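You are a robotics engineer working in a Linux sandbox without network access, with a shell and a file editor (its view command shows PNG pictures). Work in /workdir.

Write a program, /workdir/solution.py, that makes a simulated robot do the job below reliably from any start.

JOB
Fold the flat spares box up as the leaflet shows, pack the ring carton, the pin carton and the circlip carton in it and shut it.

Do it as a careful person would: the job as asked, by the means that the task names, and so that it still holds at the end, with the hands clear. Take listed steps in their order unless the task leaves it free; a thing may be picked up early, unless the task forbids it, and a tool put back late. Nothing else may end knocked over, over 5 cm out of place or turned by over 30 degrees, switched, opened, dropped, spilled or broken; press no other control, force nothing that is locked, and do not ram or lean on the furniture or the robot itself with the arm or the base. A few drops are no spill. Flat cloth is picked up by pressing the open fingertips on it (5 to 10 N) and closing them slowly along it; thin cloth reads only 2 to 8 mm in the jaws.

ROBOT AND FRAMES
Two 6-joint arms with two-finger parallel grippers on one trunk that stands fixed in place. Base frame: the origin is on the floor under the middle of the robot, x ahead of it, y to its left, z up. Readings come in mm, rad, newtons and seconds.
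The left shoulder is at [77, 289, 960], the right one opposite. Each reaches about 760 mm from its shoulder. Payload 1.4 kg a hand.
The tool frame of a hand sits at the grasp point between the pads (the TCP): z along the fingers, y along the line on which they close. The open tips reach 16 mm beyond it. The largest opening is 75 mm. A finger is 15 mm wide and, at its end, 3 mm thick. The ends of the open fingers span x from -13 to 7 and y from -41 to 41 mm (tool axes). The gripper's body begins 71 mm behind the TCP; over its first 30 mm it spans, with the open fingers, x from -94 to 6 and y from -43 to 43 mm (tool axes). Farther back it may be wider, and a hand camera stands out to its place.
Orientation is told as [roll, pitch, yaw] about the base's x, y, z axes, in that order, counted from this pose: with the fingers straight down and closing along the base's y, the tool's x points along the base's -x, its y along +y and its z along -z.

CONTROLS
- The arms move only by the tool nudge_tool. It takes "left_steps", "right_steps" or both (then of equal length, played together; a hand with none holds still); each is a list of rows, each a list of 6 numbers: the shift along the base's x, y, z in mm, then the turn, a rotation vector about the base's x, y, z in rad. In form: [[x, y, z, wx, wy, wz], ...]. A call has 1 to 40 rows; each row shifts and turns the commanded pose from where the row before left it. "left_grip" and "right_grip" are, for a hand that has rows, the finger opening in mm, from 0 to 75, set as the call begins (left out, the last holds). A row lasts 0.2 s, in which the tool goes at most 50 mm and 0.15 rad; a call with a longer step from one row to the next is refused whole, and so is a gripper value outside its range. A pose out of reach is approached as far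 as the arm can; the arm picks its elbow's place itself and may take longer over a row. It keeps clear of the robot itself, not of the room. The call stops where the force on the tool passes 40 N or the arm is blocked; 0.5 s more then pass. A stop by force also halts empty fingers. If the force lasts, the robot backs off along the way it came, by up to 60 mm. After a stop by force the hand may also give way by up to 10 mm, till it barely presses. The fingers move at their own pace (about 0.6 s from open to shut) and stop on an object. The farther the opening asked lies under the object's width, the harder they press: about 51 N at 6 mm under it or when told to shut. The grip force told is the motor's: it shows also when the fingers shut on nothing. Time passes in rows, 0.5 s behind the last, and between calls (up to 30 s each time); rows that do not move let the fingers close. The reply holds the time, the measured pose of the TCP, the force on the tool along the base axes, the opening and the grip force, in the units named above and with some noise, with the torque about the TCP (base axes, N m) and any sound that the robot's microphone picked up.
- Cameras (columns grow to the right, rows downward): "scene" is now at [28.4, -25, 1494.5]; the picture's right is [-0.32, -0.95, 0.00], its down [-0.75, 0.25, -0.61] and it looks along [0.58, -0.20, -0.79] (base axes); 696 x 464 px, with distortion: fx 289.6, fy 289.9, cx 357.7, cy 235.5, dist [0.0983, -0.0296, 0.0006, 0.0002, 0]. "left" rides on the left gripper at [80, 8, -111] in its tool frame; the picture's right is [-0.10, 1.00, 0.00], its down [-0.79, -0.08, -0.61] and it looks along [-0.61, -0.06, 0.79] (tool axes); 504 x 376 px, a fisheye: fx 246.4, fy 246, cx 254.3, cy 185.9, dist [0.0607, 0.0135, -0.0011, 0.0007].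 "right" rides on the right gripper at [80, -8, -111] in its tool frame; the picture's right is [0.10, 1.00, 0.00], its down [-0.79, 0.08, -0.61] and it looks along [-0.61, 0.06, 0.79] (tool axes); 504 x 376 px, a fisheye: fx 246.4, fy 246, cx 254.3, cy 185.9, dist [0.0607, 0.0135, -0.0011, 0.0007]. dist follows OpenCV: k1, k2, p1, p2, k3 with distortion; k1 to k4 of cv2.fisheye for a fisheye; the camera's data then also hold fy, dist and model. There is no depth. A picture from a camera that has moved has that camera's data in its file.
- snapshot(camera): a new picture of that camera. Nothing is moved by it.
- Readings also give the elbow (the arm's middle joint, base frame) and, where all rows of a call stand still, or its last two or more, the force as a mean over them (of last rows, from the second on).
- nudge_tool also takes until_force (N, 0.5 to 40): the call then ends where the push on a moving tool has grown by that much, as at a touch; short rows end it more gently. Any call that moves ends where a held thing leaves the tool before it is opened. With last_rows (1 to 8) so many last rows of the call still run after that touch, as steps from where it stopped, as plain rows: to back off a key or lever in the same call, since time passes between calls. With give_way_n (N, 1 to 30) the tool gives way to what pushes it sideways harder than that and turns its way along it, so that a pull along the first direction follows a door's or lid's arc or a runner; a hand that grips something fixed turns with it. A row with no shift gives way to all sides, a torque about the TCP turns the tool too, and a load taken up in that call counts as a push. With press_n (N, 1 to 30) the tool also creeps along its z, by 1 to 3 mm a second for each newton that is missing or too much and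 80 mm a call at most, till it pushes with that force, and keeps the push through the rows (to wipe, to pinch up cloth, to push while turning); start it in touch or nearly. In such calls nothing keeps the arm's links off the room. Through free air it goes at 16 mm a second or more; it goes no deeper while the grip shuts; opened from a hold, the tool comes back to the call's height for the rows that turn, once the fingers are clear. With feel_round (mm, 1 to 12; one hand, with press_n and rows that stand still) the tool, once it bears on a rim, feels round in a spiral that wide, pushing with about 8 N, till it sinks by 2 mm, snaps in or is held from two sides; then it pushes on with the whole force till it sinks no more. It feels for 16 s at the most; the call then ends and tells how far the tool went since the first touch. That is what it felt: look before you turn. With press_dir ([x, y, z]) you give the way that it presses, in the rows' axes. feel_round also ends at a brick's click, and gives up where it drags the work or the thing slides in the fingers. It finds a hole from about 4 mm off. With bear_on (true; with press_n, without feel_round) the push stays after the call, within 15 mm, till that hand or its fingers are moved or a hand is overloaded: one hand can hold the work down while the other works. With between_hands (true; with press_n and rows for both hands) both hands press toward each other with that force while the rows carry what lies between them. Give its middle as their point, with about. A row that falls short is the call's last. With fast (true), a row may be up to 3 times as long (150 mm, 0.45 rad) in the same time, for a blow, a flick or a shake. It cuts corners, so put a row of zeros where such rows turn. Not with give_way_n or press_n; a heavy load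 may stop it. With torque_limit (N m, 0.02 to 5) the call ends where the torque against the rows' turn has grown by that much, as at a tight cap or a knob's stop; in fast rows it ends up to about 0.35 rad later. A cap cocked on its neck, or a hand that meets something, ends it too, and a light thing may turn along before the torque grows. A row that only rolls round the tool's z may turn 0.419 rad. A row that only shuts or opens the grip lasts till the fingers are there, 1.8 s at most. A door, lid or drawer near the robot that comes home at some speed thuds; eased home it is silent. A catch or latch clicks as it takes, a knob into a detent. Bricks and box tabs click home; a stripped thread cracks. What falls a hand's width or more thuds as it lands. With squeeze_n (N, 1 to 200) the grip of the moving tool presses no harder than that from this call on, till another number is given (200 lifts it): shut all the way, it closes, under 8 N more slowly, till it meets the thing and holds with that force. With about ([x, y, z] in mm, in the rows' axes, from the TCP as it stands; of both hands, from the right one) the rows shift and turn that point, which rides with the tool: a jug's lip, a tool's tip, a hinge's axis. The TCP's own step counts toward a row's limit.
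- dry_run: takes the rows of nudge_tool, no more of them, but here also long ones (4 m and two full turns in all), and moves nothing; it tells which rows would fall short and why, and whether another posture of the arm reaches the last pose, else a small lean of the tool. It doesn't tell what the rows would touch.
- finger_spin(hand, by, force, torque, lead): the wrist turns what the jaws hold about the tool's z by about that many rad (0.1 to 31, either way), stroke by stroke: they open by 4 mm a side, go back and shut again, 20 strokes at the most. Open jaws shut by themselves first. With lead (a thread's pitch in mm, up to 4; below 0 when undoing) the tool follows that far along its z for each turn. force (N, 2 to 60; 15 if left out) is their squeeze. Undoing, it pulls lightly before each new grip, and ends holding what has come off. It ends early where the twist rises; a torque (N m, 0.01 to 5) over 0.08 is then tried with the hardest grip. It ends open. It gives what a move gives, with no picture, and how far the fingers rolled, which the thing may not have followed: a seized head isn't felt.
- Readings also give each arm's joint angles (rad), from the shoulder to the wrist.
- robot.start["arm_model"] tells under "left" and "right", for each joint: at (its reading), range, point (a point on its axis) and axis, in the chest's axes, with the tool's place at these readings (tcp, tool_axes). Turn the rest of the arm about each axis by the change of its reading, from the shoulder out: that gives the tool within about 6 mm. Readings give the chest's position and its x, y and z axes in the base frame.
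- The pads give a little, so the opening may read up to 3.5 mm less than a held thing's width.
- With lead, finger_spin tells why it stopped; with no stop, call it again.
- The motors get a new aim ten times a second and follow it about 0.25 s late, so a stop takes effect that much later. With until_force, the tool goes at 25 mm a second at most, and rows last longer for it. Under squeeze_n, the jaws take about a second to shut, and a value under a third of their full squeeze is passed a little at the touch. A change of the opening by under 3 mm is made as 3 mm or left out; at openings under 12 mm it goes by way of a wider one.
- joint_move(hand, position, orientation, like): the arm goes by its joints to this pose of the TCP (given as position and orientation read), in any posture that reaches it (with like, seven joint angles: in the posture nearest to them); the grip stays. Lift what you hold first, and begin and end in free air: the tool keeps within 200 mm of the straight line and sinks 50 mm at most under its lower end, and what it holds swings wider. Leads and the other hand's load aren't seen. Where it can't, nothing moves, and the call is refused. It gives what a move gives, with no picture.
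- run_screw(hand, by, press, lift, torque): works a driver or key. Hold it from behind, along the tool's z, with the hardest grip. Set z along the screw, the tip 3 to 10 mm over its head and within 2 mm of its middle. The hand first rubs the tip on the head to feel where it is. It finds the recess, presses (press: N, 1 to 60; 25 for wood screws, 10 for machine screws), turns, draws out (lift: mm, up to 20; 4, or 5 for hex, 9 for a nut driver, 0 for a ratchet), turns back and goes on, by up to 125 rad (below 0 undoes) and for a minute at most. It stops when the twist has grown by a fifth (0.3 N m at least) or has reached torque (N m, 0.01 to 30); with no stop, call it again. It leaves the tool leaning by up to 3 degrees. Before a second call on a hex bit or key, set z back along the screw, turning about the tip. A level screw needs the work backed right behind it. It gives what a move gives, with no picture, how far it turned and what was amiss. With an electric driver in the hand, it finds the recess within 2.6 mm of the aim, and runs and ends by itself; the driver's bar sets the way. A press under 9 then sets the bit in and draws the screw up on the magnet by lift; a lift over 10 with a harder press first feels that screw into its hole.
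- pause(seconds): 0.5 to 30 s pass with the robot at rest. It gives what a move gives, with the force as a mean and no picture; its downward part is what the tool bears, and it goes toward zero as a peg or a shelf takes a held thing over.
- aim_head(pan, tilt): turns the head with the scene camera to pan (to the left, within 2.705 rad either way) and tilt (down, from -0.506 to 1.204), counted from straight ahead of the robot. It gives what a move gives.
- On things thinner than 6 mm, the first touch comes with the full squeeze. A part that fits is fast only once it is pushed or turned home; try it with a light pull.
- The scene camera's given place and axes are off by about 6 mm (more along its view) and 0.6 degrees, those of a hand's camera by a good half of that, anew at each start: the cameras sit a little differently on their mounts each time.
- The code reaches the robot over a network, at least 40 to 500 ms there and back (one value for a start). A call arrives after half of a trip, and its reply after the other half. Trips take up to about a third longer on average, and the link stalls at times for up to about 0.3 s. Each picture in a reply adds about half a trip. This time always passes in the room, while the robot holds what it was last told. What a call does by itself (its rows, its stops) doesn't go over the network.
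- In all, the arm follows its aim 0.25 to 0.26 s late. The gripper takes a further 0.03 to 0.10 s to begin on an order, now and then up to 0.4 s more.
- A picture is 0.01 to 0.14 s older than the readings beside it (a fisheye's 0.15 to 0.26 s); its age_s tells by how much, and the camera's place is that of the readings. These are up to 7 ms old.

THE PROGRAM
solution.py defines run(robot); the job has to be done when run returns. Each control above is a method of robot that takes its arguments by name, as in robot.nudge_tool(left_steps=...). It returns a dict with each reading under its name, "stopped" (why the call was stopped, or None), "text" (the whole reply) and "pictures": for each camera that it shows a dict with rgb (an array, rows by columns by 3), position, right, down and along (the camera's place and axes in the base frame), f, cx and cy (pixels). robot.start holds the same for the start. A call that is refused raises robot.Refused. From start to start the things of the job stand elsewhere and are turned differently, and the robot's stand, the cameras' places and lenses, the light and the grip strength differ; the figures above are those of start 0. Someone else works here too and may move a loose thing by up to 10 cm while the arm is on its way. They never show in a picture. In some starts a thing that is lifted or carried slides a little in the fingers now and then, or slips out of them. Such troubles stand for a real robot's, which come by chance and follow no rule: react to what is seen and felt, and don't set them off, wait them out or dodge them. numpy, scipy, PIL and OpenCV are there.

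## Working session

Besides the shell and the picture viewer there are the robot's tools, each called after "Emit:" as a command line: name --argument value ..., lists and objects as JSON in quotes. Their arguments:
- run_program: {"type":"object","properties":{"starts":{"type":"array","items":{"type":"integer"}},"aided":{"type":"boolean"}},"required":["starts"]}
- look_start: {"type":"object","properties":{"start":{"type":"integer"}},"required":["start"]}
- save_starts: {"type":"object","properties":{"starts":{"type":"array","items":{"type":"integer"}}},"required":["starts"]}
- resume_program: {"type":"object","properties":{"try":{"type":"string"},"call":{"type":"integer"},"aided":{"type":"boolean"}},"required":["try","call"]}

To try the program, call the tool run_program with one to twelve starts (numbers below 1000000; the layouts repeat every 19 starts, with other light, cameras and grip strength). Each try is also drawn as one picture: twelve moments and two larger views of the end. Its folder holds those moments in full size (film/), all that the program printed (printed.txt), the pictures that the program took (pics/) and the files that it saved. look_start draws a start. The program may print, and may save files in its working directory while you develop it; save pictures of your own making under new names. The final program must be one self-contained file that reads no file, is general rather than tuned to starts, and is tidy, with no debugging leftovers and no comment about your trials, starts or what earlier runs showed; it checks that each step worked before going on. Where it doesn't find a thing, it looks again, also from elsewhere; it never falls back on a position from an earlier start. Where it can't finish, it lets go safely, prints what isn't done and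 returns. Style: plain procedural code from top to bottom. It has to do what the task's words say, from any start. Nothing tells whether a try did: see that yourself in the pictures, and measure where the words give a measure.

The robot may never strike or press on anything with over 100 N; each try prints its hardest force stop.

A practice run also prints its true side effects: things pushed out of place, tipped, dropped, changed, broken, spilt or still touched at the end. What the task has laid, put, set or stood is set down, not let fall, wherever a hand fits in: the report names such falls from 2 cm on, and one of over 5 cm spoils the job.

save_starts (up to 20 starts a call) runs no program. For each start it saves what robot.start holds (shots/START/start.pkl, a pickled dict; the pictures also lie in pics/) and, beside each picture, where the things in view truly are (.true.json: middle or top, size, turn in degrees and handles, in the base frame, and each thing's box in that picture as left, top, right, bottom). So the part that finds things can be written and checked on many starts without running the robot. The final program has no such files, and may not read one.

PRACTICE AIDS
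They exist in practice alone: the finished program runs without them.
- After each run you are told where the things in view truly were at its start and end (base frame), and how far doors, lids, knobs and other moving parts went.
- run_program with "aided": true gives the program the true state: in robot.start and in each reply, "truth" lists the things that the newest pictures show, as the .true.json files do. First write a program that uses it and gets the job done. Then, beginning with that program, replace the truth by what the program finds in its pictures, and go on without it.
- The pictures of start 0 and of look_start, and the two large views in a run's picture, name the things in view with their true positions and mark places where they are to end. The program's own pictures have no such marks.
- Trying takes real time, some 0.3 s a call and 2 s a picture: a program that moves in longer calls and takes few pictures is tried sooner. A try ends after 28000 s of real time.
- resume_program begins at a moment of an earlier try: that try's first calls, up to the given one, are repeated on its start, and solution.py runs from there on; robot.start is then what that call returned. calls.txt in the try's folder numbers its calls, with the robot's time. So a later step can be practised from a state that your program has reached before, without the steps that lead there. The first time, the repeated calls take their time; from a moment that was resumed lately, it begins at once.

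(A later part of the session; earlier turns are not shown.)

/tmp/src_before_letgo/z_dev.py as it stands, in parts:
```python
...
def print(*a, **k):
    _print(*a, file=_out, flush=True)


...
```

View /tmp/ends.png

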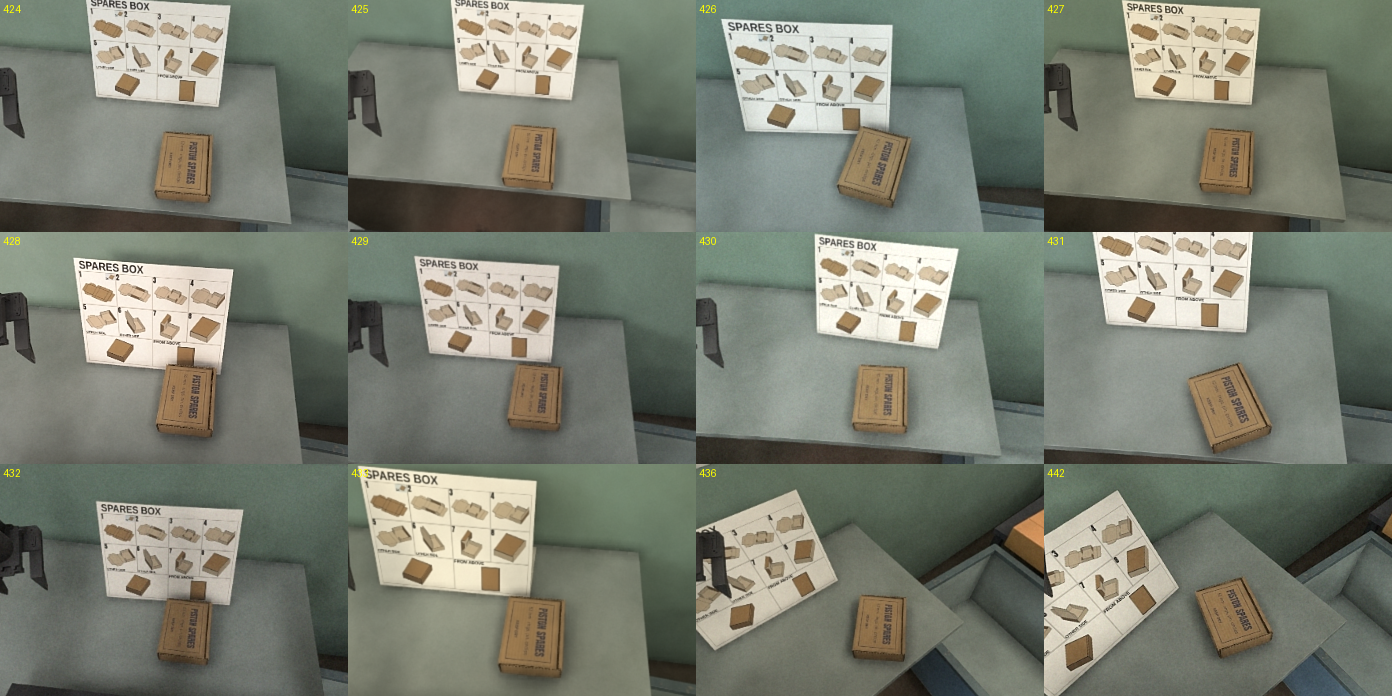

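View /tmp/packed.png

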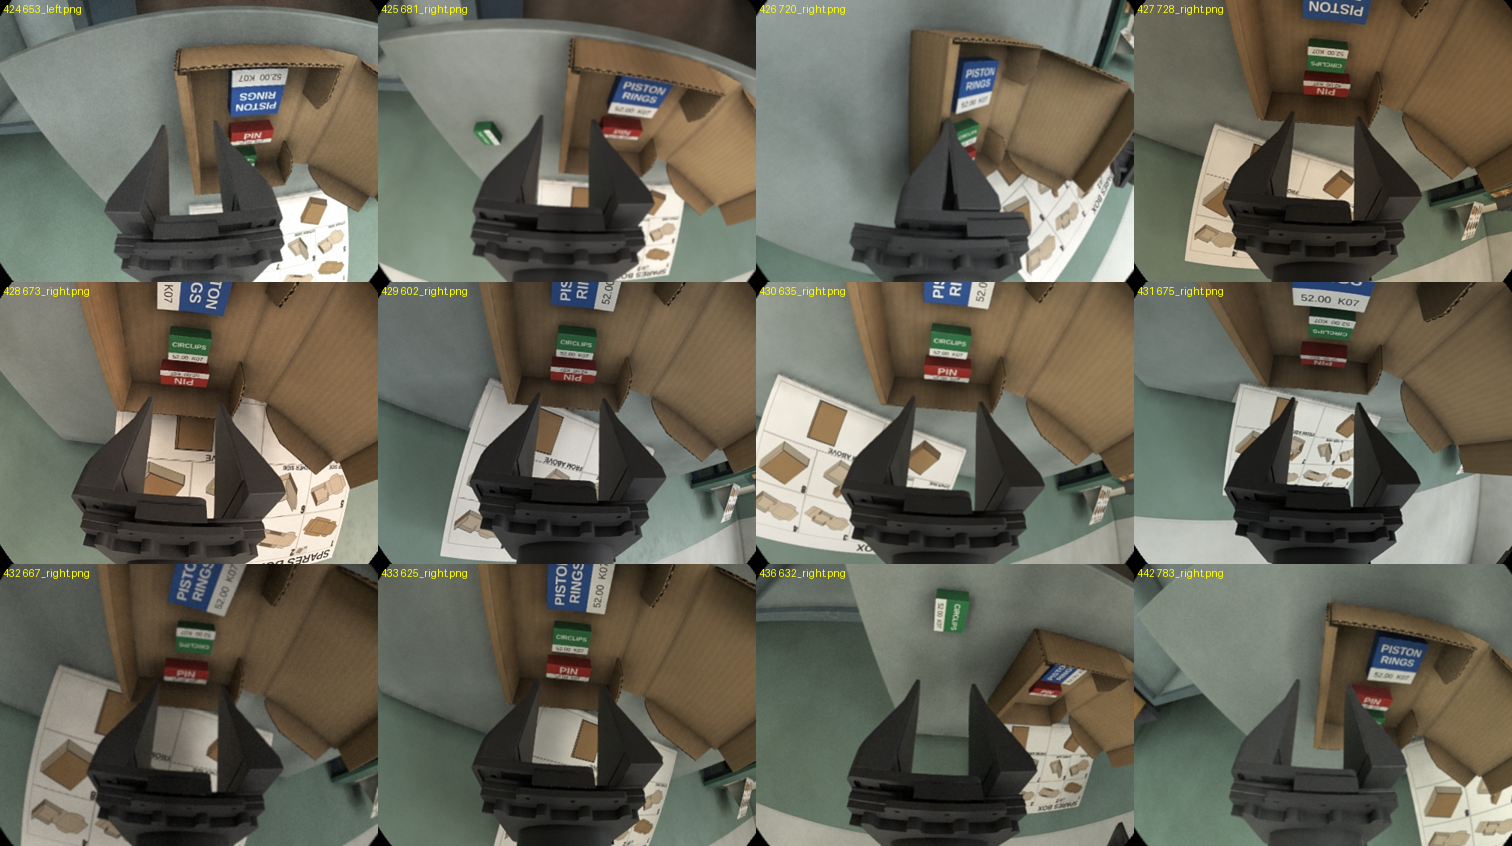

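```bash
cd /workdir && python3 - <<'EOF'
import glob
from PIL import Image,ImageDraw
out=Image.new('RGB',(378*4,282*2))
for i,(r,n) in enumerate((('425',681),('436',632))):
    fs=[f for f in sorted(glob.glob(f'runs/134_start{r}/pics/*.png')) if int(f.split('/')[-1][:3])>n]
    for j,f in enumerate(fs[:4]):
        im=Image.open(f).resize((378,282)); ImageDraw.Draw(im).text((3,3),r+' '+f.split('/')[-1],fill='yellow'); out.paste(im,(378*j,282*i))
out.save('/tmp/two.png')
EOF
python3 -c "print(sorted({s%19 for s in list(range(412,434))+[436,442]}))"
```

```text
[0, 1, 2, 3, 4, 5, 6, 7, 8, 9, 10, 11, 12, 13, 14, 15, 16, 17, 18]
```

View /tmp/two.png

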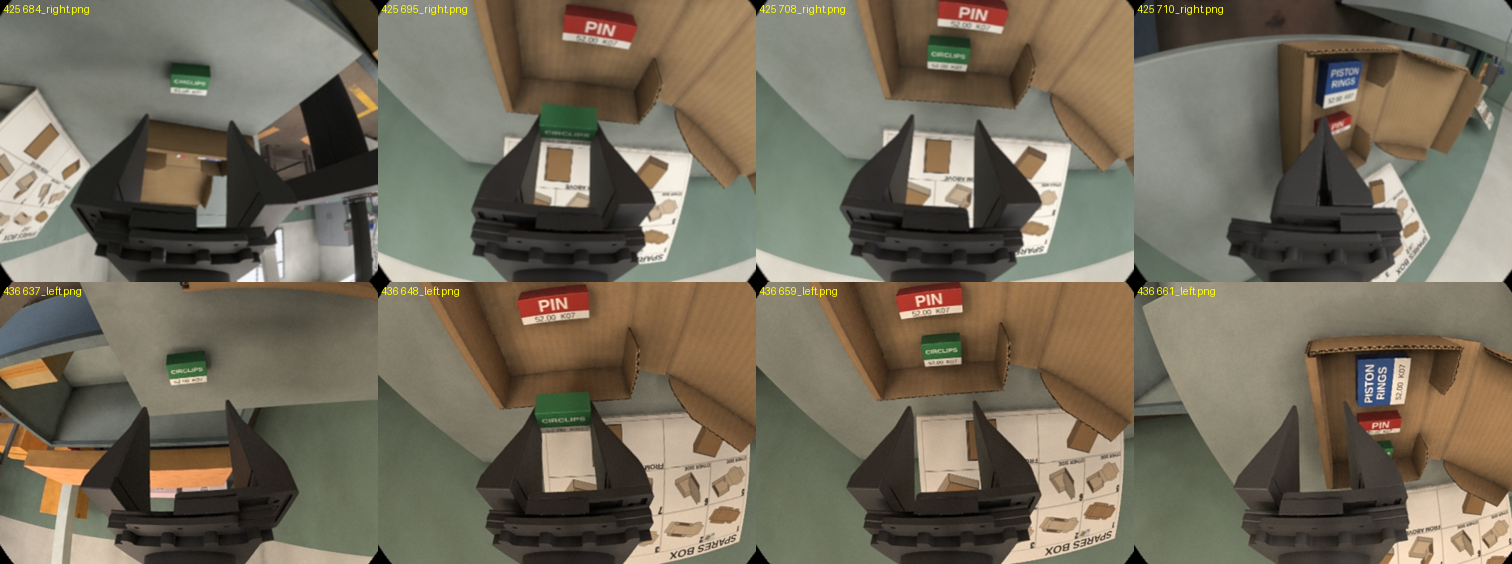

